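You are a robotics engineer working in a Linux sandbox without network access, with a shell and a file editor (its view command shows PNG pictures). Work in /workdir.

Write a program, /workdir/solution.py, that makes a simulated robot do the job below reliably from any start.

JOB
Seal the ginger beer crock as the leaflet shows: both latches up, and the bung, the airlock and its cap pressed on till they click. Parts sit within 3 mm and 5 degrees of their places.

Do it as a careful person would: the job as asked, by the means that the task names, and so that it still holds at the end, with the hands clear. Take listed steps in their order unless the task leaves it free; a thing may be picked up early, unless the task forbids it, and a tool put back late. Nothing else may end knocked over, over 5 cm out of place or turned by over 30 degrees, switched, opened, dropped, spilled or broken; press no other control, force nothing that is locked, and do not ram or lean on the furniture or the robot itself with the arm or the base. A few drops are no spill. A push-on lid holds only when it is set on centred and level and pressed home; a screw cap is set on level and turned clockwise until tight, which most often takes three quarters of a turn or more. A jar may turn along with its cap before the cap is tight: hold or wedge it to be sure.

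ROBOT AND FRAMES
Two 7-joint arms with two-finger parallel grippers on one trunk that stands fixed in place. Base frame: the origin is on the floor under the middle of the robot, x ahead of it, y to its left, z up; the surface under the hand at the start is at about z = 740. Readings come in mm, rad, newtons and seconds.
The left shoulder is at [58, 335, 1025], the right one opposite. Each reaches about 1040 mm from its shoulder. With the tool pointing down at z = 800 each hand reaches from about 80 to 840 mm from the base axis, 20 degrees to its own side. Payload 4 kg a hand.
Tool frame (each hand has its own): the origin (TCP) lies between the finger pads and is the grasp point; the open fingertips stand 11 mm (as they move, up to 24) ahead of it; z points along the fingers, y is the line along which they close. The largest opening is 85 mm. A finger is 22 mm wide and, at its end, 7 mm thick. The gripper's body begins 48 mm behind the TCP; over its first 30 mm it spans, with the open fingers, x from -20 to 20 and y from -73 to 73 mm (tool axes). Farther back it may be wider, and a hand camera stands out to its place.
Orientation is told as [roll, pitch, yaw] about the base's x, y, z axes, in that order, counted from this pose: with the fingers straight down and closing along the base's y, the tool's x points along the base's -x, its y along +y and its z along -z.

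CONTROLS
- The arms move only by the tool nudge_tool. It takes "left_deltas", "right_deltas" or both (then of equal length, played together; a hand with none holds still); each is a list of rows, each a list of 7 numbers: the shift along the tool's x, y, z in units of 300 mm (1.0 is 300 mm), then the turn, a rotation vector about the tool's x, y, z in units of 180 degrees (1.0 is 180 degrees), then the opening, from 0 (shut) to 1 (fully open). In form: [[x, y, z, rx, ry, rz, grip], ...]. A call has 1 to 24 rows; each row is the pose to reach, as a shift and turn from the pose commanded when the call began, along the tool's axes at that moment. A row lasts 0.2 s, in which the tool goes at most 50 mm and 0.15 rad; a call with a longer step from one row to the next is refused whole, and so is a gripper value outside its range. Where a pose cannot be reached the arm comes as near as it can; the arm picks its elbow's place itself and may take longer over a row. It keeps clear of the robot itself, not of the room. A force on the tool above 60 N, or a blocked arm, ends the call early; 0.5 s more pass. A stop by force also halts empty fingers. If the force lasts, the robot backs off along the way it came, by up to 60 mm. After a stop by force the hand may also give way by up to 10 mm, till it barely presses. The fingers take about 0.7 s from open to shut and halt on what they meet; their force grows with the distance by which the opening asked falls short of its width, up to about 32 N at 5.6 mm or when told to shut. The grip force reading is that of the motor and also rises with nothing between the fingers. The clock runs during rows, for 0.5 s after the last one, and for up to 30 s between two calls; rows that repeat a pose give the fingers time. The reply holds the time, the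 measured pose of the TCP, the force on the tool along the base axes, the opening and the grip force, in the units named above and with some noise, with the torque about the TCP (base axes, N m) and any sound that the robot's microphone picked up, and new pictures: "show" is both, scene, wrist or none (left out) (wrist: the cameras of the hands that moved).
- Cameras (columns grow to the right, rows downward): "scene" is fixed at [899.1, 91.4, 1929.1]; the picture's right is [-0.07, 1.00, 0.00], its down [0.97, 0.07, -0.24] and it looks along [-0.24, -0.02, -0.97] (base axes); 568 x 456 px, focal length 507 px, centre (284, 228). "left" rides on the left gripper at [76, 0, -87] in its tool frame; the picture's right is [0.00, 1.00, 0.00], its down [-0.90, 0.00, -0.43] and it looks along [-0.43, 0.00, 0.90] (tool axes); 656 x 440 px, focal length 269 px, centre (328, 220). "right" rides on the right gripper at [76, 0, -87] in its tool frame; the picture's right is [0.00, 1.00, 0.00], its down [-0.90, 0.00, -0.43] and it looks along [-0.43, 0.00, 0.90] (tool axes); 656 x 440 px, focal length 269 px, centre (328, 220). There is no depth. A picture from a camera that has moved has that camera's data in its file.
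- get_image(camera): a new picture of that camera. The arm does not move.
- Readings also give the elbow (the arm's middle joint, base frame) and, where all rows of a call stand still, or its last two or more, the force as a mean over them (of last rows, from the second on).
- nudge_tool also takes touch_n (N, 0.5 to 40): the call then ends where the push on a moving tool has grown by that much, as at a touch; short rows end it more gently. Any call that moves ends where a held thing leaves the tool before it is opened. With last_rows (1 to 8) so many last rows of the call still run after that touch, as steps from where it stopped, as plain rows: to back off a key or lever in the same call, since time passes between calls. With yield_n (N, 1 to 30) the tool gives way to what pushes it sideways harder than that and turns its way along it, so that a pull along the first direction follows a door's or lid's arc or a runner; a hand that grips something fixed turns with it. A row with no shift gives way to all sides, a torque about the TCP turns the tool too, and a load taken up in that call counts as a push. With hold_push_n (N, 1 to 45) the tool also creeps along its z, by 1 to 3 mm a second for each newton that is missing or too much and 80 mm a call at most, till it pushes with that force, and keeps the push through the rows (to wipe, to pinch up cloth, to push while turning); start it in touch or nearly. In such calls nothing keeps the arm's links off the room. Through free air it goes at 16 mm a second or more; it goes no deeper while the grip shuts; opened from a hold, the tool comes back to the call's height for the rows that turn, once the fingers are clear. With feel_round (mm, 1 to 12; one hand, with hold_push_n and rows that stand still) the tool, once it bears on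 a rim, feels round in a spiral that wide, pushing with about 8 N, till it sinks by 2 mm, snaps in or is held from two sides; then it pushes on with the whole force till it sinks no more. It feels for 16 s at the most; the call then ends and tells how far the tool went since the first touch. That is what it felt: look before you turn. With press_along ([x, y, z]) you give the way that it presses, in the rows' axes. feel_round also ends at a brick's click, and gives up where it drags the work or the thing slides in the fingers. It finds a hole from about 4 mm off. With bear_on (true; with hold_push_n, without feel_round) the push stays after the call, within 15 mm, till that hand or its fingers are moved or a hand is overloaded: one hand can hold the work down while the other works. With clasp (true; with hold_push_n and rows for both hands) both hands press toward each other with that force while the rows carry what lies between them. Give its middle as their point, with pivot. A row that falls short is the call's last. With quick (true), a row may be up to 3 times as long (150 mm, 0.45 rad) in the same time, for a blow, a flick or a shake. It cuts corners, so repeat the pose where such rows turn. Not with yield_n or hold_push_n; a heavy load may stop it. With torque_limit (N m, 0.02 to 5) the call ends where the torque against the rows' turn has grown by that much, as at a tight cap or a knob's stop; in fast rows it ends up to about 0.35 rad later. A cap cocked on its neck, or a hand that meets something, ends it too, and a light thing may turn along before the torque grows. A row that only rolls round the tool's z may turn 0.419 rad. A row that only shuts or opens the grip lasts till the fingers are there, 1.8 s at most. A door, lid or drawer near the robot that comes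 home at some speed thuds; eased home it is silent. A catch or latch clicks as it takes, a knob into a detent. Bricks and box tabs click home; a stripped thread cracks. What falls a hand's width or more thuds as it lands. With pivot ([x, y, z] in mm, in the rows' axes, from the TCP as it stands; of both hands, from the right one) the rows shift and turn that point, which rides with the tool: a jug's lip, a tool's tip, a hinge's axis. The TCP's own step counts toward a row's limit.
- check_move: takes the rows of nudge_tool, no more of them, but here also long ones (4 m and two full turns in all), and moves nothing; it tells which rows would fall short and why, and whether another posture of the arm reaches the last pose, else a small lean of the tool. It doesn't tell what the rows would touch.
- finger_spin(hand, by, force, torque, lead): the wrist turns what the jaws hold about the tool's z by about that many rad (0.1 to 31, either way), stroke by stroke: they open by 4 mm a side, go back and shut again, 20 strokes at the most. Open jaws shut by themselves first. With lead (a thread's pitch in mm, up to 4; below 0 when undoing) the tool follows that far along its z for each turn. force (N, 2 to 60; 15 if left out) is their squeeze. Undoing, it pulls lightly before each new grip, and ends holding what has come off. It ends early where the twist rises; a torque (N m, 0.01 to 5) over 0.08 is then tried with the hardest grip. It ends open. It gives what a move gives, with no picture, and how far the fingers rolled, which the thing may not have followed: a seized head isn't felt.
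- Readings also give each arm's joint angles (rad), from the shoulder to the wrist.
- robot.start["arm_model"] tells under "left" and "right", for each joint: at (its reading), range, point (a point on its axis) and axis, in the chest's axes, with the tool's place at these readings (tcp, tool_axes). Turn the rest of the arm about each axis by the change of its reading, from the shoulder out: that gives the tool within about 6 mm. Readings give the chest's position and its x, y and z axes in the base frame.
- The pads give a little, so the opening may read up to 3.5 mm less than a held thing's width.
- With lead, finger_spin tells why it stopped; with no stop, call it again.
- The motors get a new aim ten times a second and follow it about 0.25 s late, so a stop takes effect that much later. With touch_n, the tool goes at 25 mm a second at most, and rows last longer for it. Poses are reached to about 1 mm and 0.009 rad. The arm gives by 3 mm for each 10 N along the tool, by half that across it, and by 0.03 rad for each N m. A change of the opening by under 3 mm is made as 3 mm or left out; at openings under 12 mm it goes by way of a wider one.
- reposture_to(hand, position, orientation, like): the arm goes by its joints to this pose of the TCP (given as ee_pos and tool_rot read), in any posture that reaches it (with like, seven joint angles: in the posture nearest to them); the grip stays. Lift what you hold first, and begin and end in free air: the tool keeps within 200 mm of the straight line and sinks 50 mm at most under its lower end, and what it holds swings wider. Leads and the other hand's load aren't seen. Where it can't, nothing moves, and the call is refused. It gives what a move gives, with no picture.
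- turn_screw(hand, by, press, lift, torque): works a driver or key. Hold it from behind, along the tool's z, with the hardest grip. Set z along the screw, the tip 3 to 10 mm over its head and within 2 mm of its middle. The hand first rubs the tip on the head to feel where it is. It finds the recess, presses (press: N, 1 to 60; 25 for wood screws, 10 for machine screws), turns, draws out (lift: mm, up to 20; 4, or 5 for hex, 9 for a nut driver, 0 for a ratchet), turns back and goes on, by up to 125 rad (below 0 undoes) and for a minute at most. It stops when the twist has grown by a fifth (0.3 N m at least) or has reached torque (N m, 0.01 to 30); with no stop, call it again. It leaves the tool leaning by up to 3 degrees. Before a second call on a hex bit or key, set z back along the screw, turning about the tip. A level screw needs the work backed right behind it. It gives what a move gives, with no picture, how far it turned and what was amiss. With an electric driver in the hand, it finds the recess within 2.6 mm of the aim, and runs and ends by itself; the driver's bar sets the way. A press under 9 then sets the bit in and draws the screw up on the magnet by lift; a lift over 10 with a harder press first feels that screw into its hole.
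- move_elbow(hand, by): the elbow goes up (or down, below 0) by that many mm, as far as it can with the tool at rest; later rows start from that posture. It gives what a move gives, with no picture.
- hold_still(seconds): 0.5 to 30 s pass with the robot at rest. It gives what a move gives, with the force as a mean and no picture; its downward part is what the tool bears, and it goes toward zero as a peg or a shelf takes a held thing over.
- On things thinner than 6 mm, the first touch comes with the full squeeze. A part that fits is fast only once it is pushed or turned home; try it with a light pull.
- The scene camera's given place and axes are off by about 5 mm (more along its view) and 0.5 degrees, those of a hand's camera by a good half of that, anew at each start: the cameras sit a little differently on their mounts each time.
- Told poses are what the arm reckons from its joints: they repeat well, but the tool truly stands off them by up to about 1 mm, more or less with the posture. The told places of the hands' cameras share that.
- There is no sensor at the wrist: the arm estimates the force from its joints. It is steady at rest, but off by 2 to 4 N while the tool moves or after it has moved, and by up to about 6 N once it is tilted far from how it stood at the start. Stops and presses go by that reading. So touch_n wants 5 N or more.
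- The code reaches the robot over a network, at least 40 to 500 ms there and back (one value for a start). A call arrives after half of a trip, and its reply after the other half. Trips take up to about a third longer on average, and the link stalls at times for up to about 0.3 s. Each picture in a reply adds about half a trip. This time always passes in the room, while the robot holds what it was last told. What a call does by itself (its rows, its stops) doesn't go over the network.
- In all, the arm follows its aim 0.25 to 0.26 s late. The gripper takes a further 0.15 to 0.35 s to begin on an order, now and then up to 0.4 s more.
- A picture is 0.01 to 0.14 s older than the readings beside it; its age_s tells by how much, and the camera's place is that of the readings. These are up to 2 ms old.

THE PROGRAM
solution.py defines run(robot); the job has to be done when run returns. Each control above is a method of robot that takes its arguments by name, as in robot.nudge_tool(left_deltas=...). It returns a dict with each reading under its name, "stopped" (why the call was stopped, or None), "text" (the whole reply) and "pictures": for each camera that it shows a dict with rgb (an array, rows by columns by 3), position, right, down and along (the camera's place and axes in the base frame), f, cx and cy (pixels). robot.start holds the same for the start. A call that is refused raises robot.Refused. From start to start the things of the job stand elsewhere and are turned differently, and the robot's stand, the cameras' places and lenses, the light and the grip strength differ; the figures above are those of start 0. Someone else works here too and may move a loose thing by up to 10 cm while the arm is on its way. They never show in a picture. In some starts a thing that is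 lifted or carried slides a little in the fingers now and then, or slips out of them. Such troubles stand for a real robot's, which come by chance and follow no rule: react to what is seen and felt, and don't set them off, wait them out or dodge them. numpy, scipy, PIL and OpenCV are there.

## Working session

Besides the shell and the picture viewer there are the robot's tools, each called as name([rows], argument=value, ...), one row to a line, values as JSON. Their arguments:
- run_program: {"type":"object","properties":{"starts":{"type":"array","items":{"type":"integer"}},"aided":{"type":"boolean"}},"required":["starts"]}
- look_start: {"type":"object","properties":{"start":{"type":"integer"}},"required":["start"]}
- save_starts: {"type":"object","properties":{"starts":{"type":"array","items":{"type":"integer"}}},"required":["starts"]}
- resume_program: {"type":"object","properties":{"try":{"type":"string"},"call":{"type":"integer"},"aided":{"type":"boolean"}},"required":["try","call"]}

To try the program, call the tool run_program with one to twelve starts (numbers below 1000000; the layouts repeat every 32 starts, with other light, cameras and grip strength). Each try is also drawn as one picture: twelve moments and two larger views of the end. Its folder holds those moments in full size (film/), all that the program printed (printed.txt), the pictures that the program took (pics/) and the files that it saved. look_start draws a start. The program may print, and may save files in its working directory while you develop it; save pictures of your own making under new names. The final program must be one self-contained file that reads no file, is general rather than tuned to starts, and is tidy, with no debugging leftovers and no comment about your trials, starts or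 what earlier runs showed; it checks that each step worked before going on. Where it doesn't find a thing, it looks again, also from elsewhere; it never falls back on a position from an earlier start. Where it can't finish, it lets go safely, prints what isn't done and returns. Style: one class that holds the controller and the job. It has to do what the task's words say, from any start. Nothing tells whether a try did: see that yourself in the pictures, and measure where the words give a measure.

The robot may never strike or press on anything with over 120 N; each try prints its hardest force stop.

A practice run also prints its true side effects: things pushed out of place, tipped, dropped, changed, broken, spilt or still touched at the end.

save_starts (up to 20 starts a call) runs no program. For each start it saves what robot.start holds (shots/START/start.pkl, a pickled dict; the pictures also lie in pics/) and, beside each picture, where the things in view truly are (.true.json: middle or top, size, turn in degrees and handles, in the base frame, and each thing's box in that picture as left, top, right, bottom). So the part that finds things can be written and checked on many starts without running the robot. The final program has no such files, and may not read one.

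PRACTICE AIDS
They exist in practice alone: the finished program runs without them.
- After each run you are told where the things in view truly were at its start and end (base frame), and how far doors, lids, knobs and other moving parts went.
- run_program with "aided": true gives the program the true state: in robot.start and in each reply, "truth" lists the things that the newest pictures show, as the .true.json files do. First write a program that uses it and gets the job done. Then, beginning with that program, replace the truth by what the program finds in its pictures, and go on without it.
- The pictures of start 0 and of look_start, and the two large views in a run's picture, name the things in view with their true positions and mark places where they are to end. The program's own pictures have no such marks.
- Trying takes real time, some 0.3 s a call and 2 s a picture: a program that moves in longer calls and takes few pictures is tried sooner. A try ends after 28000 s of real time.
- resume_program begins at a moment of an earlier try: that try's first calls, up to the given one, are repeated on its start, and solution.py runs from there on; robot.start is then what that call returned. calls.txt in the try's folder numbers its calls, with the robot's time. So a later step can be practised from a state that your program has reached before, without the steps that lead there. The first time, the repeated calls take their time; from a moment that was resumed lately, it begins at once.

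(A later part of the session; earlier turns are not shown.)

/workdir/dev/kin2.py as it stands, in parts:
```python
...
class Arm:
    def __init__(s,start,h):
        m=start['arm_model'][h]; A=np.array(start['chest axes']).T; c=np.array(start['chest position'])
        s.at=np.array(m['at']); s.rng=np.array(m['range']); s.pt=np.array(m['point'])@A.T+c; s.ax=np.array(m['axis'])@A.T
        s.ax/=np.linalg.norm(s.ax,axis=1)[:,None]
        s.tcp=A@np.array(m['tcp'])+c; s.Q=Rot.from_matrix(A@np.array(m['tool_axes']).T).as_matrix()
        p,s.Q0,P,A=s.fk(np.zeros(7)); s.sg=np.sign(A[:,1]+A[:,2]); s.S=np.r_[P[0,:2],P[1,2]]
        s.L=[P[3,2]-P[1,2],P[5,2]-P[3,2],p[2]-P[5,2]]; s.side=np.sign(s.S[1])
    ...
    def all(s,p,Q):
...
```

```bash
mkdir -p /workdir/src && cd /workdir/src && cat > a_head.py <<'E'
"""Seal the ginger beer crock: ring, lid, both latches, bung, airlock, float, cap.

Lengths are in mm and angles in rad. A pose is a 4x4 matrix in the base frame. The pose of a
round part has its origin in the middle of the part's foot and its z along the part's axis.
"""
import itertools
import warnings
from types import SimpleNamespace as Record

import cv2
import numpy as np
from numpy.linalg import inv, norm
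from scipy.optimize import least_squares
from scipy.sparse.csgraph import dijkstra
from scipy.spatial.transform import Rotation

HANDS = ("left", "right")
TABLE = 740.0
UP = np.array([0.0, 0.0, 1.0])
DOWN = np.diag([-1.0, 1.0, -1.0, 1.0])
CAMERA = np.array([76.0, 0.0, -87.0])
CAMERA_PITCH = 0.445
FULL_OPEN = 85.0

# Each round thing is a stack of cylinders: (radius, from height, to height).
STACKS = {
    "crock": [(86.0, 0.0, 117.7)],
    "ring": [(79.5, 0.0, 8.0)],
    "lid": [(79.5, 0.0, 10.0), (21.0, 10.0, 34.0)],
    "bung": [(11.5, 0.0, 14.0), (16.0, 14.0, 28.0)],
    "airlock": [(5.0, 0.0, 22.0), (17.5, 22.0, 72.0)],
    "float": [(11.5, 0.0, 37.0)],
    "cap": [(21.0, 0.0, 15.0)],
    "rest": [(98.0, 0.0, 12.0)],
}

# How each part is fitted. seat: height of its foot over the crock's when in place; entry: the
# same where it first meets what takes it; width, middle: the width and height at which it is
# held; floor: the height on it that the fingertips stay above; squeeze: the opening asked.
PARTS = {
    "ring": Record(seat=104, entry=118, width=7.5, middle=5, floor=3.5, squeeze=0, drop=12.5),
    "lid": Record(seat=112, entry=118, width=42, middle=26, floor=14, squeeze=0, drop=0),
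    "bung": Record(seat=132, entry=146, width=32, middle=23, floor=16, squeeze=0, drop=0),
    "airlock": Record(seat=138, entry=160, width=35, middle=47, floor=25, squeeze=0, drop=0),
    "float": Record(seat=166, entry=210, width=23, middle=33, floor=25, squeeze=20, drop=21),
    "cap": Record(seat=198, entry=210, width=42, middle=9, floor=3, squeeze=0, drop=0),
}
RING_WALL = 75.7
BLOCK = np.array([200.0, 60.0, 29.0])
BOARD = Record(width=420.0, length=305.0, lean=0.56)
LATCH = Record(radius=90.5, height=85.0, tab=48.0, open=np.radians(100))


def turn(axis, angle):
    """Poses turned about x, y or z (axis 0, 1 or 2)."""
    angle = np.asarray(angle, float)
    pose = np.zeros(angle.shape + (4, 4)) + np.eye(4)
    i, j = (axis + 1) % 3, (axis + 2) % 3
    pose[..., i, i] = pose[..., j, j] = np.cos(angle)
    pose[..., j, i] = np.sin(angle)
    pose[..., i, j] = -np.sin(angle)
    return pose


def shift(x=0.0, y=0.0, z=0.0):
    """Poses shifted along x, y and z."""
    step = np.stack(np.broadcast_arrays(x, y, z), -1)
    pose = np.zeros(step.shape[:-1] + (4, 4)) + np.eye(4)
    pose[..., :3, 3] = step
    return pose


def pose_of(position, rotation_vector=(0.0, 0.0, 0.0)):
    pose = shift(*position)
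    pose[:3, :3] = Rotation.from_rotvec(rotation_vector).as_matrix()
    return pose


def step_of(pose):
    """The shift and the rotation vector of a pose."""
    return pose[:3, 3], Rotation.from_matrix(pose[:3, :3]).as_rotvec()


def apply(pose, points):
    return points @ pose[..., :3, :3].swapaxes(-1, -2) + pose[..., None, :3, 3]


def unit(vectors):
    return vectors / np.maximum(norm(vectors, axis=-1, keepdims=True), 1e-9)


def round_angles(count):
    return np.arange(count) * 2 * np.pi / count


def hinge(values):
    return np.maximum(values, 0.0)


def fingertip(opening):
    """How far the fingertips stand ahead of the TCP."""
    return np.sqrt(57.15 ** 2 - (opening / 2 - 6) ** 2) - 33.15


class CrockSealer:
    """Plans and runs the arms, finds the things in the pictures and does the job."""

    def __init__(self, robot):
        self.robot = robot
        self.state = robot.start
        self.arms = {hand: self.read_arm(hand) for hand in HANDS}
        self.opening = {hand: min(self.width(hand), FULL_OPEN) for hand in HANDS}
        self.held = dict.fromkeys(HANDS)
        self.mount = {camera: np.zeros(6) for camera in HANDS + ("scene",)}
        self.calibrated = set()
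        self.things = {}
        self.seated = []
        self.latch_shut = [False, False]
        self.surveyed = False
        self.heard = ""
        self.parked = {}
        self.random = np.random.default_rng(0)
        balls = np.vstack([self.body(hand, self.joints(hand)) for hand in HANDS])
        self.free_y = [min((balls[:, 1] - balls[:, 3]).min(), -425.0),
                       max((balls[:, 1] + balls[:, 3]).max(), 425.0)]

E
cat > b_kin.py <<'E'
    # ------------------------------------------------------------------ kinematics

    def read_arm(self, hand):
        model = self.robot.start["arm_model"][hand]
        chest = shift(*self.robot.start["chest position"])
        chest[:3, :3] = np.transpose(self.robot.start["chest axes"])
        links, last = [], np.eye(4)
        for point, axis, angle in zip(model["point"], model["axis"], model["at"]):
            upright = Rotation.align_vectors([axis], [UP])[0].as_rotvec()
            frame = chest @ pose_of(point, upright)
            links.append(inv(last) @ frame @ turn(2, -angle))
            last = frame
        tool = pose_of(model["tcp"], Rotation.from_matrix(np.transpose(model["tool_axes"])).as_rotvec())
        arm = Record(links=links, flange=inv(last) @ chest @ tool, range=np.array(model["range"]))
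        frames = self.frames(arm, np.zeros(7))
        heights = frames[[1, 3, 5, 7], 2, 3]
        arm.shoulder = np.append(frames[0, :2, 3], heights[0])
        arm.lengths = np.diff(heights)
        arm.signs = np.sign(frames[:7, 1, 2] + frames[:7, 2, 2])
        arm.stretched = frames[7, :3, :3]
        arm.side = np.sign(arm.shoulder[1])
        return arm

    @staticmethod
    def frames(arm, angles):
        """The poses of the seven joints and of the tool."""
        poses = [np.eye(4)]
        for i, link in enumerate(arm.links):
            poses.append(poses[-1] @ link @ turn(2, angles[..., i]))
        return np.stack(poses[1:] + [poses[-1] @ arm.flange], -3)

    def postures(self, hand, tools):
        """Rough joint angles for tool poses, for a fan of elbow places and both wrist flips."""
        arm = self.arms[hand]
        upper, lower, tail = arm.lengths
        tools = tools[..., None, :, :]
        reach = tools[..., :3, 3] - tail * tools[..., :3, 2] - arm.shoulder
        span = norm(reach, axis=-1, keepdims=True)
        ahead = reach / span
        above = unit(UP - ahead * ahead[..., 2:])
        swivel = np.radians(np.arange(-60, 61, 12.0))[:, None]
        along = np.clip((upper ** 2 - lower ** 2 + span ** 2) / (2 * span), -upper, upper)
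        elbow = along * ahead + np.sqrt(upper ** 2 - along ** 2) * (
            np.cos(swivel) * above + np.sin(swivel) * np.cross(ahead, above))
        angles, basis = [], np.eye(3)
        for link in (elbow, reach - elbow):
            link = np.einsum("...ji,...j->...i", basis, unit(link))
            angles += [np.arctan2(link[..., 1], link[..., 0]), np.arccos(link[..., 2].clip(-1, 1))]
            basis = basis @ (turn(2, angles[-2]) @ turn(1, angles[-1]))[..., :3, :3]
        wrist = basis.swapaxes(-1, -2) @ tools[..., :3, :3] @ arm.stretched.T
        flips = [np.stack(angles + [np.arctan2(flip * wrist[..., 1, 2], flip * wrist[..., 0, 2]),
                                    flip * np.arccos(wrist[..., 2, 2].clip(-1, 1)),
                                    np.arctan2(flip * wrist[..., 2, 1], -flip * wrist[..., 2, 0])], -1)
                 for flip in (1, -1)]
        return np.concatenate(flips, -2) * arm.signs

    def polish(self, hand, angles, tool):
        """The exact joint angles for a tool pose that lie nearest to the given ones."""
        for _ in range(15):
            frames = self.frames(self.arms[hand], angles)
            axes, points = frames[:7, :3, 2], frames[:7, :3, 3]
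            jacobian = np.vstack([np.cross(axes, frames[7, :3, 3] - points).T / 1000, axes.T])
            error = np.append((tool - frames[7])[:3, 3] / 1000, step_of(tool @ inv(frames[7]))[1])
            angles = angles + jacobian.T @ np.linalg.solve(jacobian @ jacobian.T + 1e-4 * np.eye(6), error)
        return angles

    # ------------------------------------------------------------------ the room

    @staticmethod
    def hand_balls(opening):
        """Balls (x, y, z, radius) that cover the gripper and its cameras, in the tool frame."""
        half, tip = opening / 2, fingertip(opening)
        side = [(5.5, half + 3, tip - 5.5, 5.5), (-5.5, half + 3, tip - 5.5, 5.5),
                (0, half + 3, tip - 19, 11), (0, half + 9, tip - 42, 16),
                (0, half / 2 + 31, tip - 66, 21), (0, 36, -78, 26), (60, 25, -165, 28)]
        middle = [(0, 0, -76, 27), (0, 0, -105, 42), (0, 0, -145, 45), (0, 0, -195, 47),
                  (0, 0, -250, 47), (82, 0, -97, 26), (52, 0, -108, 13), (-42, 0, -110, 20)]
        return np.vstack([side, np.multiply(side, [1, -1, 1, 1]), middle])

    @staticmethod
    def part_balls(name):
        """Balls that roughly cover a part, in its own frame."""
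        if name in ("ring", "lid"):
            return np.array([(70 * np.cos(a), 70 * np.sin(a), 5, 10) for a in round_angles(12)])
        return np.array([(0, 0, height, radius) for radius, low, high in STACKS[name]
                         for height in (low + 4, high - 4)])

    @staticmethod
    def carry(pose, balls):
        centres = apply(pose, balls[:, :3])
        return np.concatenate([centres, np.broadcast_to(balls[:, 3:], centres.shape[:-1] + (1,))], -1)

    @staticmethod
    def link_balls(frames):
        """Balls that cover an arm from the shoulder to the wrist."""
        blend = np.array([[.7, .3, 0], [.35, .65, 0], [0, 1, 0], [0, .7, .3], [0, .35, .65], [0, 0, 1]])
        centres = blend @ frames[..., [1, 3, 5], :3, 3]
        radii = np.broadcast_to([54.0, 54, 68, 52, 50, 58], centres.shape[:-1])
        return np.concatenate([centres, radii[..., None]], -1)

    def body(self, hand, angles):
        """Balls that cover an arm, its hand and what that holds."""
        frames = self.frames(self.arms[hand], angles)
        balls, held = self.hand_balls(max(self.opening[hand], self.width(hand))), self.held[hand]
        if held:
            balls = np.vstack([balls, self.carry(held.pose, self.part_balls(held.name))])
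        return np.concatenate([self.link_balls(frames), self.carry(frames[..., 7, :, :], balls)], -2)

    def latch_frame(self, index, angle):
        """The pose of a latch's pivot: y along the hinge and z along the lever."""
        pivot = turn(2, np.pi * index) @ shift(LATCH.radius, 0, LATCH.height)
        return self.things["crock"] @ pivot @ turn(1, angle)

    def solids(self, skip=()):
        """What stands on the table, as (pose of the middle, half sizes, whether round)."""
        solids = []
        for name, pose in self.things.items():
            if name in skip:
                continue
            if name == "block":
                solids.append((pose @ shift(z=BLOCK[2] / 2), BLOCK / 2, False))
            elif name == "leaflet":
                board = pose @ turn(0, -BOARD.lean) @ shift(0, 40, BOARD.length / 2)
                solids.append((board, np.array([BOARD.width / 2 + 8, 46, BOARD.length / 2 + 8]), False))
            else:
                solids += [(pose @ shift(z=(low + high) / 2), np.array([radius, (high - low) / 2]), True)
                           for radius, low, high in STACKS[name]]
        for index, shut in enumerate(self.latch_shut):
            if "crock" in self.things and index not in skip:
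                lever = self.latch_frame(index, 0 if shut else LATCH.open)
                solids.append((lever @ shift(-6, 0, 29), np.array([14.0, 14, 33]), False))
        return solids

    def gaps(self, hand, balls, skip=(), other=None):
        """The least distance from a set of balls to each obstacle.

        The walls aren't seen, so the arms keep to the width that the robot and the things take up.
        """
        centres, radii = balls[..., :3], balls[..., 3]
        spans = [(pose[1, 3], STACKS[name][0][0] + 15 if name in ("rest", "lid") else 60)
                 for name, pose in self.things.items()]
        low = min([self.free_y[0]] + [y - size for y, size in spans])
        high = max([self.free_y[1]] + [y + size for y, size in spans])
        floor = TABLE if self.surveyed else TABLE + BOARD.length * np.cos(BOARD.lean)
        gaps = [centres[..., 2] - floor, centres[..., 1] - low + 20, high + 20 - centres[..., 1],
                centres[..., 0] + 90]
        for pose, half, is_round in self.solids(skip):
            local = np.abs(apply(inv(pose), centres))
            if is_round:
                local = np.stack([np.hypot(local[..., 0], local[..., 1]), local[..., 2]], -1)
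            gaps.append(norm(hinge(local - half), axis=-1))
        for arm in self.arms.values():
            gaps.append(norm((centres - arm.shoulder)[..., :2], axis=-1) - 65
                        + hinge(centres[..., 2] - arm.shoulder[2]))
        if other is None:
            other = self.joints(self.other(hand))
        large = self.body(self.other(hand), other)
        large = large[large[:, 3] > 15]
        squared = (centres ** 2).sum(-1)[..., None] - 2 * centres @ large[:, :3].T + (large[:, :3] ** 2).sum(-1)
        gaps.append((np.sqrt(hinge(squared)) - large[:, 3]).min(-1) - 15)
        return np.stack([(gap - radii).min(-1) for gap in gaps], -1)

    # ------------------------------------------------------------------ planning

    def rate(self, hand, tools, opening, skip=()):
        """Rate sequences of tool poses (..., step, 4, 4) that are to be run without a change of posture.

        Gives each one's cost (infinite where it can't be done) and its joint angles at the first step.
        """
        arm, shape = self.arms[hand], tools.shape[:-3]
        tools = tools.reshape((-1,) + tools.shape[-3:])
        other = self.parked.get(self.other(hand))
        costs, starts = np.full(len(tools), np.inf), np.zeros((len(tools), 7))
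        span = norm(tools[..., :3, 3] - arm.lengths[2] * tools[..., :3, 2] - arm.shoulder, axis=-1).max(1)
        spare = arm.lengths[:2].sum() - span
        live = np.flatnonzero(spare > 10)
        gaps = self.gaps(hand, self.carry(tools[live], self.hand_balls(opening)), skip, other).min(1)
        live, gaps = live[gaps.min(1) > 1], gaps[gaps.min(1) > 1]
        crowding = (hinge(1 - gaps / 22) ** 2).sum(1) * 6 + hinge(1 - spare[live] / 45) ** 2 * 4

        angles = self.postures(hand, tools[live]).swapaxes(1, 2)
        margin = np.minimum(angles - arm.range[:, 0], arm.range[:, 1] - angles).min(2)
        bend = np.abs(angles[..., 5]).min(2)
        smooth = np.abs(np.diff(angles, axis=2, prepend=angles[:, :, :1])).max((2, 3)) < 1.2
        usable = smooth & (margin[..., ::2].min(-1) > 0.4) & (margin.min(-1) > 0.12) & (bend > 0.25)
        frames = self.frames(arm, angles[usable])
        gaps = self.gaps(hand, self.link_balls(frames), skip, other).min(1)
        strain = np.full(usable.shape, np.inf)
        strain[usable] = (np.where(gaps.min(1) > 15, 0, np.inf) + (hinge(1 - gaps / 50) ** 2).sum(1) * 3
                          + (hinge(0.7 - margin[usable][:, [0, 2, 4, 6]]) ** 2).sum(1) * 6
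                          + hinge(0.3 - margin[usable][:, 5]) * 8 + hinge(0.6 - bend[usable]) * 3
                          + np.abs(angles[usable][:, 0, 2]) * 0.3)
        costs[live] = crowding + strain.min(1)
        starts[live] = angles[np.arange(len(live)), strain.argmin(1), 0]
        return costs.reshape(shape), starts.reshape(shape + (7,))

    @staticmethod
    def effort(start, goal):
        change = np.abs(goal - start)
        return 0.5 * change.max(-1) + 0.15 * change.sum(-1)

    def choose(self, hand, tools, extra=0.0, opening=None, skip=()):
        """The best of several sequences of tool poses, or None if none can be done."""
        costs, starts = self.rate(hand, tools, self.opening[hand] if opening is None else opening, skip)
        costs = costs + extra + self.effort(self.joints(hand), starts)
        best = np.unravel_index(costs.argmin(), costs.shape)
        if np.isfinite(costs[best]):
            return Record(hand=hand, cost=costs[best], index=best, tools=tools[best], angles=starts[best])
        return None

    def route(self, hand, goal):
        """Postures that lead to the goal by straight joint moves, clear of everything."""
        arm, start = self.arms[hand], self.joints(hand)
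        ends = self.gaps(hand, self.body(hand, np.array([start, goal])))

        def clear(angles):
            distances = [np.abs(angles - end).max(-1)[:, None] for end in (start, goal)]
            need = np.minimum(np.minimum(*(gap - 3 + 60 * hinge(far - 0.05)
                                           for gap, far in zip(ends, distances))), 25)
            return (self.gaps(hand, self.body(hand, angles)) > need).all(-1)

        def passable(a, b):
            return clear(np.linspace(a, b, int(np.abs(b - a).max() / 0.03) + 2)).all()

        if passable(start, goal):
            return [goal]
        for spread in (0.15, 0.3, 0.5, 0.8):
            nodes = start + self.random.uniform(-0.1, 1.1, (500, 1)) * (goal - start)
            nodes = nodes + self.random.normal(0, spread, nodes.shape)
            nodes = nodes.clip(arm.range[:, 0] + 0.3, arm.range[:, 1] - 0.3)
            nodes = np.vstack([start, goal, nodes[clear(nodes)][:70]])
            lengths = self.effort(nodes[:, None], nodes[None]) + 0.25
            checked = set()
            for _ in range(250):
                total, before = dijkstra(lengths, indices=1, return_predecessors=True)
                if not np.isfinite(total[0]):
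                    break
                path = [0]
                while path[-1] != 1:
                    path.append(before[path[-1]])
                for a, b in set(zip(path, path[1:])) - checked:
                    if not passable(nodes[a], nodes[b]):
                        lengths[a, b] = lengths[b, a] = 0
                        break
                    checked.add((a, b))
                else:
                    return list(nodes[path[1:]])
        raise InterruptedError(f"no clear way for the {hand} arm")

E
cat > c_ctl.py <<'E'
    # ------------------------------------------------------------------ moving

    @staticmethod
    def other(hand):
        return HANDS[hand == "left"]

    def joints(self, hand):
        return np.array(self.state[hand + "_joint angles"], float)

    def width(self, hand):
        return self.state[hand + "_gripper_width"]

    def tool(self, hand):
        rotation = Rotation.from_euler("xyz", self.state[hand + "_tool_rot"])
        return pose_of(self.state[hand + "_ee_pos"], rotation.as_rotvec()) @ DOWN

    def note(self, reply):
        """Take in a reply; gives why the call was stopped, if it was."""
        self.state = reply
        self.heard += " ".join(line for line in reply["text"].splitlines() if "heard" in line)
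        return reply["stopped"]

    def glide(self, hand, *tools, pace=40.0, **options):
        """Move the tool along straight lines, by at most pace mm a row."""
        path = [self.tool(hand)]
        for tool in tools:
            origin = path[-1]
            offset, rotation = step_of(inv(origin) @ tool)
            rows = int(max(norm(offset) / pace, norm(rotation) / 0.14)) + 1
            path += [origin @ pose_of(offset * i / rows, rotation * i / rows) for i in range(1, rows + 1)]
        for first in range(1, len(path), 24):
            steps = [step_of(inv(path[first - 1]) @ tool) for tool in path[first:first + 24]]
            rows = [[*(offset / 300).tolist(), *(rotation / np.pi).tolist(), self.opening[hand] / FULL_OPEN]
                    for offset, rotation in steps]
            stopped = self.note(self.robot.nudge_tool(**{hand + "_deltas": rows}, **options))
            if stopped:
                return stopped
        return None

    def stay(self, hand, rows, **options):
        row = [0.0] * 6 + [self.opening[hand] / FULL_OPEN]
        return self.note(self.robot.nudge_tool(**{hand + "_deltas": [row] * rows}, **options))

    def set_opening(self, hand, opening):
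        self.opening[hand] = float(min(opening, FULL_OPEN))
        self.stay(hand, 2)

    def swing(self, hand, goal, tool=None):
        """One straight move of the joints, in halves where it is long or the tool's way is curved."""
        start = self.joints(hand)
        tools = self.frames(self.arms[hand], np.linspace(start, goal, 9))[:, 7]
        way, change = tools[:, :3, 3], np.abs(goal - start).max()
        direct = (norm(way - np.linspace(way[0], way[-1], 9), axis=1).max() < 110
                  and way[:, 2].min() > way[[0, -1], 2].min() - 25 and change < 1.6)
        if direct:
            tool = tools[-1] if tool is None else tool
            with warnings.catch_warnings():
                warnings.simplefilter("ignore")
                angles = Rotation.from_matrix((tool @ DOWN)[:3, :3]).as_euler("xyz")
            try:
                stopped = self.note(self.robot.reposture_to(
                    hand=hand, position=tool[:3, 3].tolist(), orientation=angles.tolist(), like=goal.tolist()))
            except self.robot.Refused as refusal:
                stopped = str(refusal) if change < 0.25 else None
                direct = False
            if stopped:
                raise InterruptedError(stopped)
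        if not direct:
            self.swing(hand, (start + goal) / 2)
            self.swing(hand, goal, tool)

    def travel(self, plan):
        """Bring a hand to the first pose of a plan."""
        hand = plan.hand
        self.park(self.other(hand))
        *corners, goal = self.route(hand, self.polish(hand, plan.angles, plan.tools[0]))
        for corner in corners:
            self.swing(hand, corner)
        self.swing(hand, goal, plan.tools[0])

    def park(self, hand):
        if hand in self.parked and np.abs(self.joints(hand) - self.parked[hand]).max() > 0.1:
            for corner in self.route(hand, self.parked[hand]):
                self.swing(hand, corner)

    def find_parking(self, hand):
        """A posture high up in front of the shoulder, with the camera on the table."""
        arm = self.arms[hand]
        tool = shift(330, arm.side * 290, 1110) @ turn(2, arm.side * np.radians(160)) @ DOWN
        plan = self.choose(hand, (tool @ turn(1, np.radians([0, 5, 10])))[:, None], np.array([0, 3, 6]))
        if plan is None:
            return self.joints(hand)
        return self.polish(hand, plan.angles, plan.tools[0])

E
cd /workdir && cat src/a_head.py src/b_kin.py src/c_ctl.py > /tmp/s.py && python3 - <<'E'
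import sys,pickle,time,numpy as np
sys.path.insert(0,'/tmp')
from s import *
np.set_printoptions(precision=2,suppress=True,linewidth=160)
class R: pass
for i in (19,0,9,6):
    r=R(); r.start=pickle.load(open(f'shots/{i}/start.pkl','rb'))
    s=CrockSealer(r)
    print(s.free_y)
    for h in HANDS:
        a=s.arms[h]; print(a.shoulder,a.lengths,a.signs, (s.frames(a,s.joints(h))[7]-s.tool(h))[:3,3])
        t=time.time(); q=s.find_parking(h); print(q,s.frames(a,q)[[3,5,7],:3,3].ravel(),s.route(h,q),time.time()-t)
E
```

```text
[np.float64(-466.2170052885325), 425.0]
[  59.9  329.8 1025. ] [420.79 314.39 309.5 ] [-1.  1.  1.  1.  1.  1.  1.] [ 0.11  0.24 -0.24]Traceback (most recent call last):
  File "<stdin>", line 12, in <module>
  File "/tmp/s.py", line 465, in find_parking
    plan = self.choose(hand, (tool @ turn(1, np.radians([0, 5, 10])))[:, None], np.array([0, 3, 6]))
  File "/tmp/s.py", line 330, in choose
    costs, starts = self.rate(hand, tools, self.opening[hand] if opening is None else opening, skip)
                    ~~~~~~~~~^^^^^^^^^^^^^^^^^^^^^^^^^^^^^^^^^^^^^^^^^^^^^^^^^^^^^^^^^^^^^^^^^^^^^^^
  File "/tmp/s.py", line 313, in rate
    gaps = self.gaps(hand, self.link_balls(frames), skip, other).min(1)
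                           ~~~~~~~~~~~~~~~^^^^^^^^
  File "/tmp/s.py", line 223, in link_balls
    centres = blend @ frames[..., [1, 3, 5], :3, 3]
              ~~~~~~^~~~~~~~~~~~~~~~~~~~~~~~~~~~~~~
ValueError: matmul: Input operand 1 has a mismatch in its core dimension 0, with gufunc signature (n?,k),(k,m?)->(n?,m?) (size 1 is different from 3)
```

```bash
cd /workdir && sed -i 's/frames\[\.\.\., \[1, 3, 5\], :3, 3\]/frames[..., 1:6:2, :3, 3]/' src/b_kin.py && python3 - <<'E'
import re
p='/workdir/src/c_ctl.py'; s=open(p).read()
s=s[:s.index('    def find_parking')]
s+='''    def lookout(self, hand, heading, lean):
        """A plan that holds the hand high up in front of its shoulder, leaning toward a heading."""
        arm = self.arms[hand]
        wrists = shift(np.array([340, 370, 400]), arm.side * 280, 1420)
        tools = wrists @ turn(2, heading) @ turn(1, -lean) @ shift(z=-arm.lengths[2]) @ turn(2, np.pi) @ DOWN
        return self.choose(hand, tools[:, None], np.array([0, 2, 4]))

'''
open(p,'w').write(s)
E
cat src/a_head.py src/b_kin.py src/c_ctl.py > /tmp/s.py && python3 - <<'E'
import sys,pickle,time,numpy as np
sys.path.insert(0,'/tmp')
from s import *
np.set_printoptions(precision=2,suppress=True,linewidth=160)
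class R: pass
for i in (19,0,9,6):
    r=R(); r.start=pickle.load(open(f'shots/{i}/start.pkl','rb'))
    s=CrockSealer(r)
    print(s.free_y)
    for h in HANDS:
        a=s.arms[h]; print(a.shoulder,a.lengths,a.signs, (s.frames(a,s.joints(h))[7]-s.tool(h))[:3,3])
        for lean in(0,.6):
            t=time.time(); p=s.lookout(h,0,lean); q=s.polish(h,p.angles,p.tools[0]); print(p.cost,q,s.frames(a,q)[3::2,:3,3].ravel(),s.route(h,q),time.time()-t)
E
```

```text
[np.float64(-466.2170052885325), 425.0]
[  59.9  329.8 1025. ] [420.79 314.39 309.5 ] [-1.  1.  1.  1.  1.  1.  1.] [ 0.11  0.24 -0.24]
2.9354905498327817 [ 1.74  0.39  2.11  1.74 -0.33  1.6   0.39] [  47.07  166.19 1412.77  340.    280.3  1420.    340.    280.   1110.5 ] [array([ 1.74,  0.39,  2.11,  1.74, -0.33,  1.6 ,  0.39])] 0.006021261215209961
3.027710218354197 [ 1.75  0.38  2.11  1.74 -0.57  1.05  0.45] [  46.33  168.01 1413.51  339.99  280.3  1419.99  514.76  280.   1164.56] [array([ 1.75,  0.38,  2.11,  1.74, -0.57,  1.05,  0.45])] 0.005597829818725586
[  59.9 -330.2 1025. ] [420.74 314.34 309.5 ] [ 1.  1. -1.  1. -1.  1. -1.] [-0.46 -0.33  0.22]
3.441162582560365 [ 1.74  0.39  2.11  1.74 -0.33  1.6   0.39] [  46.84 -166.49 1412.68  339.92 -280.08 1420.    340.   -280.   1110.5 ] [array([ 0.38,  0.25,  0.45,  1.57, -0.27,  1.67,  1.55]), array([ 1.74,  0.39,  2.11,  1.74, -0.33,  1.6 ,  0.39])] 0.03905892372131348
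3.5072026762388546 [ 1.75  0.38  2.11  1.74 -0.57  1.05  0.45] [  46.13 -168.31 1413.42  339.93 -280.08 1419.95  514.76 -280.   1164.56] [array([ 0.38,  0.24,  0.58,  1.59, -0.01,  1.26,  1.8 ]), array([ 1.75,  0.38,  2.11,  1.74, -0.57,  1.05,  0.45])] 0.027869701385498047
[np.float64(-426.55036782974025), np.float64(517.3928524377129)]
[  59.87  330.12 1025.  ] [420.79 314.41 309.5 ] [-1.  1.  1.  1.  1.  1.  1.] [-0.46 -0.59 -0.24]
3.569622439448126 [ 1.74  0.39  2.11  1.74 -0.33  1.6   0.39] [  46.85  166.42 1412.75  339.91  280.25 1420.    340.    280.   1110.5 ] [array([-0.55,  0.52, -1.26,  1.46,  0.58,  1.39,  2.41]), array([ 0.13,  0.37, -0.37,  1.32,  0.25,  1.33,  1.68]), array([ 1.74,  0.39,  2.11,  1.74, -0.33,  1.6 ,  0.39])] 0.19938325881958008
3.6435525195668492 [ 1.75  0.38  2.11  1.74 -0.57  1.05  0.45] [  46.14  168.24 1413.49  339.92  280.24 1419.94  514.76  280.   1164.56] [array([ 0.11,  0.26, -0.51,  1.39,  0.32,  1.53,  2.02]), array([ 1.75,  0.38,  2.11,  1.74, -0.57,  1.05,  0.45])] 0.0735325813293457
[  60.13 -329.88 1025.  ] [420.76 314.36 309.5 ] [ 1.  1. -1.  1. -1.  1. -1.] [0.08 0.13 0.85]
3.1812439300942517 [ 1.74  0.39  2.11  1.75 -0.33  1.6   0.39] [  47.04 -166.05 1412.66  339.91 -280.23 1420.    340.   -280.   1110.5 ] [array([1.04, 0.28, 0.9 , 1.53, 0.15, 1.61, 1.26]), array([ 1.74,  0.39,  2.11,  1.75, -0.33,  1.6 ,  0.39])] 0.02393960952758789
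3.246773970297821 [ 1.75  0.38  2.11  1.75 -0.57  1.05  0.45] [  46.31 -167.9  1413.41  339.91 -280.23 1419.94  514.76 -280.   1164.56] [array([ 1.02,  0.31,  0.84,  1.53, -0.04,  1.19,  1.39]), array([ 1.75,  0.38,  2.11,  1.75, -0.57,  1.05,  0.45])] 0.02070140838623047
[-425.0, np.float64(503.846634350626)]
[  60.07  329.99 1024.6 ] [420.74 314.38 309.5 ] [-1.  1.  1.  1.  1.  1.  1.] [ 0.13  0.07 -0.55]Traceback (most recent call last):
  File "<stdin>", line 13, in <module>
  File "/tmp/s.py", line 374, in route
    raise InterruptedError(f"no clear way for the {hand} arm")
InterruptedError: no clear way for the left arm
```

```bash
cd /workdir && python3 - <<'E'
p='/workdir/src/b_kin.py'; s=open(p).read()
s=s.replace('''        for link in (elbow, reach - elbow):
            link = np.einsum("...ji,...j->...i", basis, unit(link))
            angles += [np.arctan2(link[..., 1], link[..., 0]), np.arccos(link[..., 2].clip(-1, 1))]
''','''        for link, way in ((elbow, np.where(elbow[..., 0] < 0, -1, 1)), (reach - elbow, 1)):
            x, y, z = np.einsum("...ji,...j->i...", basis, unit(link))
            angles += [np.arctan2(way * y, way * x), way * np.arccos(z.clip(-1, 1))]
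''')
s=s.replace("+ np.abs(angles[usable][:, 0, 2]) * 0.3)","+ np.abs(angles[usable][:, 0, [0, 2]]).sum(1) * 0.3)")
open(p,'w').write(s)
E
cat src/a_head.py src/b_kin.py src/c_ctl.py > /tmp/s.py && python3 - <<'E'
import sys,pickle,time,numpy as np
sys.path.insert(0,'/tmp')
from s import *
np.set_printoptions(precision=2,suppress=True,linewidth=160)
class R: pass
for i in range(32):
    r=R(); r.start=pickle.load(open(f'shots/{i}/start.pkl','rb'))
    s=CrockSealer(r)
    for h in HANDS:
        a=s.arms[h]
        t=time.time(); p=s.lookout(h,0,.6); q=s.polish(h,p.angles,p.tools[0])
        try: n=len(s.route(h,q))
        except InterruptedError: n='FAIL'; print(s.gaps(h,s.body(h,np.array([s.joints(h),q]))))
        print(i,h,s.tool(h)[:3,3],s.joints(h),q,n,'%.2f'%(time.time()-t))
E
```

```text
[[ 23.26 602.49  20.   157.13  57.12 599.5  250.54]
 [ 90.09 555.37 184.12  64.96  45.16 612.75 302.63]]
0 left [ 493.1  229.8 1032.7] [-0.48  0.62 -1.24  1.46  0.59  1.47  2.38] [-1.52 -0.36 -1.18  1.69 -0.56  1.03  0.42] FAIL 1.18
[[ 71.52  20.   635.87 130.2  561.84  38.29 250.54]
 [ 90.08  93.28 645.96  65.09 612.73  45.16 365.88]]
0 right [ 426.4 -171.9 1079.9] [-0.18  0.3  -0.8   1.49  0.21  1.44  2.52] [-1.52 -0.36 -1.18  1.69 -0.56  1.03  0.42] FAIL 1.28
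[[ 86.07 650.32  20.   137.65  49.92 598.91 299.68]
 [ 89.79 629.32 174.52  64.96  45.15 612.77 378.25]]
1 left [ 412.6  202.7 1101. ] [-0.58  0.46 -1.44  1.49  0.46  1.58  2.31] [-1.52 -0.36 -1.18  1.69 -0.56  1.03  0.42] FAIL 1.18
[[ 42.51  20.   702.01 145.55 628.04  52.39 299.68]
 [ 89.77 167.15 636.41  65.06 612.74  45.12 331.87]]
1 right [ 484.1 -247.8 1052. ] [-0.49  0.51 -1.11  1.46  0.45  1.45  2.53] [-1.52 -0.36 -1.19  1.69 -0.56  1.03  0.42] FAIL 1.22
[[ 29.44 590.48  20.   145.78  48.14 601.77 204.38]
 [ 89.97 553.47 102.72  65.12  45.14 612.73 257.41]]
2 left [ 497.7  218.4 1038.6] [-0.18  0.43 -0.66  1.43  0.27  1.37  2.66] [-1.52 -0.36 -1.18  1.69 -0.56  1.03  0.42] FAIL 1.23
[[ 92.24  51.91 514.74 136.21 564.82  41.09 204.38]
 [ 89.96  91.72 564.85  64.88 612.74  45.12 354.26]]
2 right [ 440.9 -131.2 1104.8] [ 0.09  0.33 -0.57  1.32  0.18  1.54  2.5 ] [-1.52 -0.36 -1.18  1.69 -0.56  1.03  0.42] FAIL 1.25
[[ 78.61 586.32  26.24 117.06  28.44 588.74 213.12]
 [ 89.97 559.44  91.7   65.15  45.12 612.76 298.31]]
3 left [ 409.8  209.  1087.8] [-0.19  0.19 -0.64  1.55  0.11  1.44  2.69] [-1.52 -0.36 -1.18  1.69 -0.56  1.03  0.42] FAIL 1.19
[[ 55.78  20.   535.84 134.72 542.25  41.61 213.12]
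 [ 89.98  97.46 553.68  64.93 612.75  45.15 339.99]]
3 right [ 429.8 -164.1 1065.2] [-0.19  0.34 -0.85  1.51  0.26  1.41  2.48] [-1.52 -0.36 -1.18  1.69 -0.56  1.03  0.42] FAIL 1.22
[[  6.75 611.92  20.   160.18  54.96 572.25 258.31]
 [ 89.99 615.06 111.2   65.05  45.2  612.71 346.5 ]]
4 left [ 513.6  178.4 1016.2] [-0.18  0.56 -0.85  1.39  0.42  1.38  2.47] [-1.52 -0.36 -1.18  1.69 -0.56  1.03  0.42] FAIL 1.20
[[ 81.82  20.   606.55 125.73 594.92  42.25 258.31]
 [ 89.97 153.12 573.16  65.02 612.75  45.12 319.79]]
4 right [ 406.1 -215.1 1091.4] [-0.62  0.35 -1.29  1.55  0.34  1.49  2.46] [-1.52 -0.36 -1.18  1.69 -0.56  1.03  0.42] FAIL 1.18
[[ 31.19 679.69  20.   159.92  59.46 631.07 315.37]
 [ 89.79 584.9  251.33  65.09  45.13 612.77 325.9 ]]
5 left [ 468.4  276.9 1040.3] [ 2.36 -0.73  1.52  1.6   0.73  1.58  2.29] [-1.52 -0.36 -1.18  1.69 -0.56  1.03  0.42] FAIL 1.73
[[ 71.51  20.   725.7  128.15 574.27  39.7  315.37]
 [ 89.77 122.86 713.47  64.96 612.77  45.1  409.68]]
5 right [ 416.9 -194.1 1080.6] [-0.41  0.32 -1.05  1.53  0.27  1.45  2.5 ] [-1.52 -0.36 -1.18  1.69 -0.56  1.03  0.42] FAIL 1.26
[[ 91.48 578.18  20.   128.    42.57 608.93 190.73]
 [ 89.88 553.78 146.7   65.05  45.1  612.78 273.43]]
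6 left [ 411.6  206.5 1109. ] [-0.56  0.35 -1.26  1.48  0.34  1.55  2.45] [-1.52 -0.36 -1.18  1.69 -0.56  1.03  0.42] FAIL 1.21
[[ 67.86  36.63 569.06 136.42 542.78  41.72 190.73]
 [ 89.87  91.72 608.57  65.03 612.76  45.11 334.42]]
6 right [ 437.1 -142.8 1077.1] [-0.03  0.34 -0.69  1.43  0.21  1.45  2.48] [-1.52 -0.36 -1.19  1.69 -0.56  1.03  0.42] FAIL 1.23
[[ 35.24 540.05  74.12 167.3   56.93 538.7  369.5 ]
 [ 89.96 644.81  91.72  65.2   45.11 612.75 329.44]]
7 left [ 537.8   77.9 1043.9] [ 0.26  0.61 -0.46  1.07  0.26  1.51  2.48] [-1.52 -0.36 -1.18  1.69 -0.56  1.03  0.42] FAIL 1.23
[[ 59.44  20.   661.97 132.72 652.45  39.47 369.5 ]
 [ 89.96 183.07 553.89  64.88 612.75  45.13 215.66]]
7 right [ 444.7 -442.3 1068.9] [ 0.44  0.29  0.97  1.56 -0.24  1.42 -2.59] [-1.52 -0.36 -1.18  1.69 -0.56  1.03  0.42] FAIL 1.35
[[ 44.08 656.59  40.82 144.63  46.41 505.4  295.65]
 [ 89.88 720.04  91.7   65.04  45.16 612.75 456.55]]
8 left [ 443.9  118.8 1053.2] [ 0.01  0.41 -0.74  1.44  0.27  1.4   2.39] [-1.52 -0.36 -1.18  1.69 -0.56  1.03  0.42] FAIL 1.27
[[ 78.46  20.   705.16 135.73 704.34  55.91 295.65]
 [ 89.88 258.03 553.78  65.07 612.74  45.15 256.53]]
8 right [ 429.2 -333.7 1112.3] [ 2.09 -0.59  1.4   1.53  0.58  1.7   2.51] [-1.52 -0.36 -1.18  1.69 -0.56  1.03  0.42] FAIL 1.83
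[[ 90.56 600.58  20.   129.47  43.85 615.72 121.58]
 [ 89.68 553.74 170.57  65.02  45.14 612.75 200.76]]
9 left [ 397.8  228.9 1105.1] [ 2.25 -0.37  1.56  1.6   0.37  1.55  2.44] [-1.52 -0.36 -1.18  1.69 -0.56  1.03  0.42] FAIL 1.27
[[ 35.02  77.88 493.48 128.61 393.09  38.65 121.58]
 [ 89.71  91.72 632.63  65.01 612.76  45.19 359.38]]
9 right [ 373.7  -43.7 1044.6] [ 0.62  0.29 -0.15  1.52  0.04  1.33  2.36] [-1.52 -0.36 -1.18  1.69 -0.56  1.03  0.42] FAIL 1.26
[[ 70.87 622.31  58.93 132.06  38.03 547.13 271.09]
 [ 89.67 660.32  91.72  64.99  45.11 612.78 410.31]]
10 left [ 436.8  143.9 1080.2] [ 0.15  0.29 -0.42  1.43  0.12  1.44  2.57] [-1.52 -0.36 -1.18  1.69 -0.56  1.03  0.42] FAIL 1.53
[[ 84.21  20.   659.17 135.93 689.91  51.62 271.09]
 [ 89.68 198.35 553.82  64.99 612.75  45.15 274.29]]
10 right [ 461.9 -287.4 1095.2] [-0.7   0.49 -1.32  1.43  0.48  1.58  2.56] [-1.52 -0.36 -1.18  1.69 -0.56  1.03  0.42] FAIL 1.30
[[ 58.04 623.03  73.47 144.2   46.87 495.91 233.19]
 [ 89.87 730.21  91.72  64.99  45.14 612.74 450.74]]
11 left [ 453.9   74.5 1067.4] [ 0.36  0.41 -0.33  1.3   0.13  1.46  2.46] [-1.52 -0.36 -1.18  1.69 -0.56  1.03  0.42] FAIL 1.50
[[ 39.15  20.   690.94 138.16 658.81  58.11 233.19]
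 [ 89.89 268.39 553.8   65.1  612.74  45.17 209.64]]
11 right [ 440.6 -318.8 1048.4] [-0.89  0.66 -1.59  1.62  0.66  1.55  2.41] [-1.52 -0.36 -1.18  1.69 -0.56  1.03  0.42] FAIL 1.50
[[ 27.15 713.16  20.   142.07  45.79 604.34 336.79]
 [ 90.08 664.94  97.18  65.    45.16 612.75 402.35]]
12 left [ 492.4  229.9 1035.7] [-0.17  0.39 -0.58  1.47  0.22  1.34  2.72] [-1.52 -0.36 -1.18  1.69 -0.56  1.03  0.42] FAIL 1.49
[[ 24.95  20.   644.81 145.83 619.24  55.1  336.79]
 [ 90.1  202.97 559.17  65.04 612.73  45.2  365.69]]
12 right [ 473.2 -268.3 1034.2] [-0.63  0.57 -1.28  1.54  0.55  1.44  2.46] [-1.52 -0.36 -1.18  1.69 -0.56  1.03  0.42] FAIL 1.30
[[ 77.84 550.81  44.6  123.74  32.3  572.46 200.16]
 [ 89.87 553.76  91.72  64.96  45.15 612.72 297.03]]
13 left [ 423.9  179.  1086.9] [ 0.04  0.23 -0.45  1.49  0.1   1.45  2.65] [-1.52 -0.36 -1.18  1.69 -0.56  1.03  0.42] FAIL 1.32
[[  8.74  28.79 528.01 161.1  563.06  54.72 200.16]
 [ 89.87  91.72 553.54  65.07 612.71  45.17 308.86]]
13 right [ 520.7 -156.3 1018.2] [-0.05  0.56 -0.71  1.33  0.36  1.38  2.5 ] [-1.52 -0.36 -1.18  1.69 -0.56  1.03  0.42] FAIL 1.27
[[ 49.48 590.25  71.   143.87  46.39 491.67 219.1 ]
 [ 89.99 689.18  91.72  65.05  45.14 612.78 431.73]]
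14 left [ 452.    82.2 1059. ] [ 0.32  0.4  -0.37  1.34  0.14  1.42  2.46] [-1.52 -0.36 -1.18  1.69 -0.56  1.03  0.42] FAIL 1.34
[[ 19.72  20.   667.66 139.69 629.31  55.45 219.1 ]
 [ 89.99 227.17 553.73  65.05 612.78  45.13 220.63]]
14 right [ 455.7 -296.6 1029. ] [-0.76  0.58 -1.38  1.62  0.58  1.43  2.47] [-1.52 -0.36 -1.18  1.69 -0.56  1.03  0.42] FAIL 1.21
[[ 72.2  593.    92.33 166.96  58.26 580.08 236.63]
 [ 89.87 738.95  91.72  64.96  45.1  612.78 462.38]]
15 left [ 542.5   36.3 1106.3] [ 0.49  0.66 -0.16  0.73  0.1   1.76  2.55] [-1.52 -0.36 -1.18  1.69 -0.56  1.03  0.42] FAIL 1.36
[[ 74.08  20.   709.72 138.74 705.78  57.84 236.63]
 [ 89.89 276.78 553.76  65.19 612.77  45.13 167.1 ]]
15 right [ 426.  -337.6 1101.5] [ 2.08 -0.65  1.34  1.57  0.64  1.71  2.44] [-1.52 -0.36 -1.18  1.69 -0.56  1.03  0.42] FAIL 1.67
[[ 93.95 657.54  53.96 130.8   37.33 585.61 280.61]
 [ 89.98 691.83  91.7   65.07  45.17 612.71 416.62]]
16 left [ 435.3  147.5 1118. ] [ 0.11  0.28 -0.47  1.33  0.13  1.56  2.57] [-1.52 -0.36 -1.18  1.69 -0.56  1.03  0.42] FAIL 1.32
[[ 74.07  20.   663.78 140.84 680.04  55.97 280.61]
 [ 89.99 229.98 553.7   65.16 612.75  45.15 271.71]]
16 right [ 458.2 -292.3 1083.3] [-0.76  0.59 -1.48  1.47  0.59  1.61  2.46] [-1.52 -0.36 -1.19  1.69 -0.56  1.03  0.42] FAIL 1.19
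[[ 33.09 525.34  71.91 144.38  46.81 474.51 165.84]
 [ 89.98 625.27  91.7   65.03  45.22 612.67 381.6 ]]
17 left [ 452.8   82.5 1042.6] [ 0.33  0.41 -0.35  1.38  0.14  1.38  2.46] [-1.52 -0.36 -1.18  1.69 -0.56  1.03  0.42] FAIL 1.32
[[ 10.09  20.   613.39 148.49 603.4   53.21 165.84]
 [ 89.99 163.43 553.63  64.92 612.71  45.2  225.63]]
17 right [ 486.9 -242.2 1019. ] [-0.46  0.53 -1.05  1.52  0.46  1.36  2.51] [-1.52 -0.36 -1.18  1.69 -0.56  1.03  0.42] FAIL 1.21
[[ 80.73 633.75  55.73 135.6   40.55 548.95 262.86]
 [ 90.07 684.01  91.75  64.98  45.15 612.74 422.32]]
18 left [ 440.2  131.3 1090.1] [ 0.12  0.32 -0.52  1.37  0.16  1.49  2.51] [-1.52 -0.36 -1.18  1.69 -0.56  1.03  0.42] FAIL 1.33
[[  9.57  20.   655.46 143.92 623.1   56.06 262.86]
 [ 90.06 221.97 553.47  65.05 612.7   45.16 260.1 ]]
18 right [ 463.3 -284.4 1019.1] [-0.71  0.59 -1.34  1.62  0.58  1.4   2.45] [-1.52 -0.36 -1.18  1.69 -0.56  1.03  0.42] FAIL 1.51
[[ 92.58 542.3   59.36 135.46  40.56 562.53 179.64]
 [ 90.1  594.76  91.72  65.17  45.17 612.74 340.99]]
19 left [ 441.3  129.2 1104.3] [ 0.14  0.32 -0.5   1.32  0.15  1.53  2.52] [-1.52 -0.36 -1.18  1.69 -0.56  1.03  0.42] FAIL 1.43
[[ 71.77  20.   580.31 124.4  581.46  38.9  179.64]
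 [ 90.07 132.94 553.89  64.96 612.72  45.16 254.9 ]]
19 right [ 410.2 -208.2 1080.8] [-0.52  0.31 -1.13  1.57  0.28  1.45  2.51] [-1.52 -0.36 -1.19  1.69 -0.56  1.03  0.42] FAIL 1.25
[[ 75.28 568.18  20.   129.39  37.76 567.29 190.12]
 [ 89.87 576.44  91.88  65.17  45.08 612.8  307.53]]
20 left [ 426.   173.2 1084.2] [-0.17  0.29 -0.78  1.48  0.21  1.45  2.53] [-1.52 -0.36 -1.18  1.69 -0.56  1.03  0.42] FAIL 1.26
[[ 78.53  20.   549.94 131.73 572.54  41.04 190.12]
 [ 89.87 114.5  554.12  64.98 612.75  45.13 303.62]]
20 right [ 424.4 -178.1 1087.6] [-0.32  0.33 -1.    1.48  0.28  1.48  2.46] [-1.52 -0.36 -1.18  1.69 -0.56  1.03  0.42] FAIL 1.34
[[ 49.32 583.62  20.   148.78  50.56 617.24 203.26]
 [ 89.97 553.58 119.71  64.97  45.19 612.7  282.12]]
21 left [ 499.3  212.1 1058.6] [-0.26  0.47 -0.84  1.36  0.35  1.46  2.58] [-1.52 -0.36 -1.18  1.69 -0.56  1.03  0.42] FAIL 1.36
[[ 45.62  35.27 544.97 137.03 521.99  42.08 203.26]
 [ 89.99  91.67 581.73  65.   612.75  45.17 342.42]]
21 right [ 436.9 -145.3 1054.8] [-0.04  0.34 -0.69  1.5   0.22  1.38  2.47] [-1.52 -0.36 -1.19  1.69 -0.56  1.03  0.42] FAIL 1.32
[[ 75.13 522.47  82.2  166.3   57.26 613.79 287.85]
 [ 89.87 637.83  91.7   65.07  45.14 612.73 295.96]]
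22 left [ 539.1   67.5 1124.8] [ 0.37  0.62 -0.34  0.76  0.2   1.78  2.53] [-1.52 -0.36 -1.18  1.69 -0.56  1.03  0.42] FAIL 1.39
[[ 27.72  20.   612.37 144.76 631.37  49.82 287.85]
 [ 89.87 175.83 553.71  64.93 612.74  45.13 193.09]]
22 right [ 451.7 -435.7 1036.6] [ 0.6   0.43  1.28  1.63 -0.42  1.39 -2.42] [-1.52 -0.36 -1.18  1.69 -0.56  1.03  0.42] FAIL 1.48
[[ 75.24 533.11  39.2  129.64  36.83 560.11 169.39]
 [ 89.9  553.98  91.73  64.91  45.18 612.77 293.1 ]]
23 left [ 430.3  161.4 1084. ] [-0.01  0.28 -0.59  1.46  0.15  1.45  2.56] [-1.52 -0.36 -1.18  1.69 -0.56  1.03  0.42] FAIL 1.30
[[ 94.37  33.41 539.31 127.94 592.12  35.89 169.39]
 [ 89.88  91.72 553.53  65.11 612.73  45.16 291.16]]
23 right [ 427.5 -167.9 1114.2] [-0.07  0.27 -0.65  1.38  0.16  1.54  2.57] [-1.52 -0.36 -1.18  1.69 -0.56  1.03  0.42] FAIL 1.32
[[ 72.02 591.66  66.78 140.37  43.89 524.55 234.26]
 [ 89.77 672.05  91.7   64.98  45.12 612.76 416.53]]
24 left [ 448.5  102.1 1081.5] [ 0.26  0.36 -0.41  1.33  0.14  1.48  2.48] [-1.52 -0.36 -1.18  1.69 -0.56  1.03  0.42] FAIL 1.35
[[ 83.07  20.   665.22 135.47 692.4   52.69 234.26]
 [ 89.8  209.75 553.46  65.22 612.76  45.17 232.08]]
24 right [ 457.3 -294.3 1094.6] [-0.75  0.52 -1.39  1.44  0.51  1.59  2.54] [-1.52 -0.36 -1.18  1.69 -0.56  1.03  0.42] FAIL 1.24
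[[ 93.73 768.55  52.8  131.    37.59 575.27 467.33]
 [ 89.87 803.22  91.73  64.96  45.06 612.81 387.43]]
25 left [ 435.6  147.3 1107.1] [ 0.1   0.29 -0.48  1.36  0.13  1.53  2.57] [-1.52 -0.36 -1.18  1.69 -0.56  1.03  0.42] FAIL 1.43
[[ 98.22  20.   732.28  97.6  678.12  18.26 467.33]
 [ 89.88 341.14 553.72  65.01 612.77  45.13 272.92]]
25 right [ 276.2 -601.3 1107.8] [-0.92  0.08 -0.02  1.58  0.    1.49 -2.24] [-1.52 -0.36 -1.19  1.69 -0.56  1.03  0.42] FAIL 1.46
[[ 40.45 690.75  21.48 149.29  49.45 602.04 319.81]
 [ 89.89 675.55  91.67  64.95  45.16 612.76 414.86]]
26 left [ 506.7  197.2 1049.4] [-0.1   0.45 -0.63  1.35  0.26  1.42  2.63] [-1.52 -0.36 -1.18  1.69 -0.56  1.03  0.42] FAIL 1.47
[[ 29.41  20.   653.23 142.16 630.34  54.96 319.81]
 [ 89.88 213.36 553.62  65.01 612.77  45.13 331.01]]
26 right [ 464.4 -281.6 1039.2] [-0.7   0.56 -1.33  1.56  0.55  1.45  2.48] [-1.52 -0.36 -1.18  1.69 -0.56  1.03  0.42] FAIL 1.25
[[ 90.67 664.4   67.48 140.28  43.85 550.47 289.83]
 [ 89.98 747.05  91.67  65.09  45.16 612.73 477.37]]
27 left [ 449.4   98.7 1107.7] [ 0.27  0.36 -0.41  1.24  0.14  1.56  2.48] [-1.52 -0.36 -1.18  1.69 -0.56  1.03  0.42] FAIL 1.54
[[ 71.03  20.   721.22 134.33 704.16  57.82 289.83]
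 [ 89.99 285.15 553.84  64.95 612.75  45.16 223.61]]
27 right [ 416.8 -349.5 1080.5] [ 2.02 -0.65  1.34  1.66  0.63  1.64  2.46] [-1.52 -0.36 -1.18  1.69 -0.56  1.03  0.42] FAIL 1.95
[[ 26.42 571.58  71.94 170.21  57.7  528.14 239.96]
 [ 89.97 680.38  91.67  65.14  45.11 612.76 429.91]]
28 left [ 538.8   73.4 1036. ] [ 0.22  0.64 -0.56  1.08  0.32  1.5   2.44] [-1.52 -0.36 -1.18  1.69 -0.56  1.03  0.42] FAIL 1.49
[[ 83.52  20.   678.79 131.83 701.64  52.53 239.96]
 [ 89.96 218.48 553.81  65.09 612.76  45.09 211.99]]
28 right [ 448.2 -306.8 1099.2] [-0.82  0.51 -1.44  1.46  0.51  1.61  2.56] [-1.52 -0.36 -1.18  1.69 -0.56  1.03  0.42] FAIL 1.60
[[ 45.2  754.15  43.01 143.83  45.96 507.93 451.24]
 [ 89.79 816.66  91.67  65.05  45.12 612.79 396.12]]
29 left [ 443.8  119.2 1054.4] [ 0.02  0.4  -0.72  1.44  0.26  1.4   2.4 ] [-1.52 -0.36 -1.18  1.69 -0.56  1.03  0.42] FAIL 1.68
[[ 46.57  20.   734.49  98.12 680.17  20.36 451.24]
 [ 89.78 354.42 553.68  65.13 612.78  45.09 257.19]]
29 right [ 257.1 -614.5 1055.8] [-1.    0.1  -0.04  1.72  0.01  1.32 -2.18] [-1.52 -0.36 -1.18  1.69 -0.56  1.03  0.42] FAIL 1.03
[[ 93.25 515.7   50.5  132.65  38.65 574.81 131.97]
 [ 89.88 553.72  91.7   65.17  45.15 612.73 274.41]]
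30 left [ 436.9  143.4 1108.2] [ 0.08  0.3  -0.53  1.35  0.15  1.54  2.54] [-1.52 -0.36 -1.18  1.69 -0.56  1.03  0.42] FAIL 1.46
[[ 93.4   44.27 521.24 131.93 580.55  38.4  131.97]
 [ 89.87  91.7  553.71  65.01 612.76  45.11 269.14]]
30 right [ 434.9 -149.2 1111.4] [ 0.03  0.3  -0.58  1.35  0.16  1.54  2.54] [-1.52 -0.36 -1.18  1.69 -0.56  1.03  0.42] FAIL 1.57
[[ 32.88 522.22  68.07 145.07  46.78 477.35 154.4 ]
 [ 89.97 615.84  91.7   65.09  45.17 612.69 350.44]]
31 left [ 451.1   89.3 1041.5] [ 0.25  0.41 -0.45  1.4   0.18  1.37  2.44] [-1.52 -0.36 -1.18  1.69 -0.56  1.03  0.42] FAIL 1.27
[[ 76.19  20.   589.92 125.05 591.06  42.03 154.4 ]
 [ 89.96 154.01 553.72  65.01 612.68  45.18 231.64]]
31 right [ 405.2 -217.6 1085.6] [-0.63  0.35 -1.29  1.57  0.34  1.48  2.46] [-1.52 -0.36 -1.19  1.69 -0.56  1.03  0.42] FAIL 1.20
```

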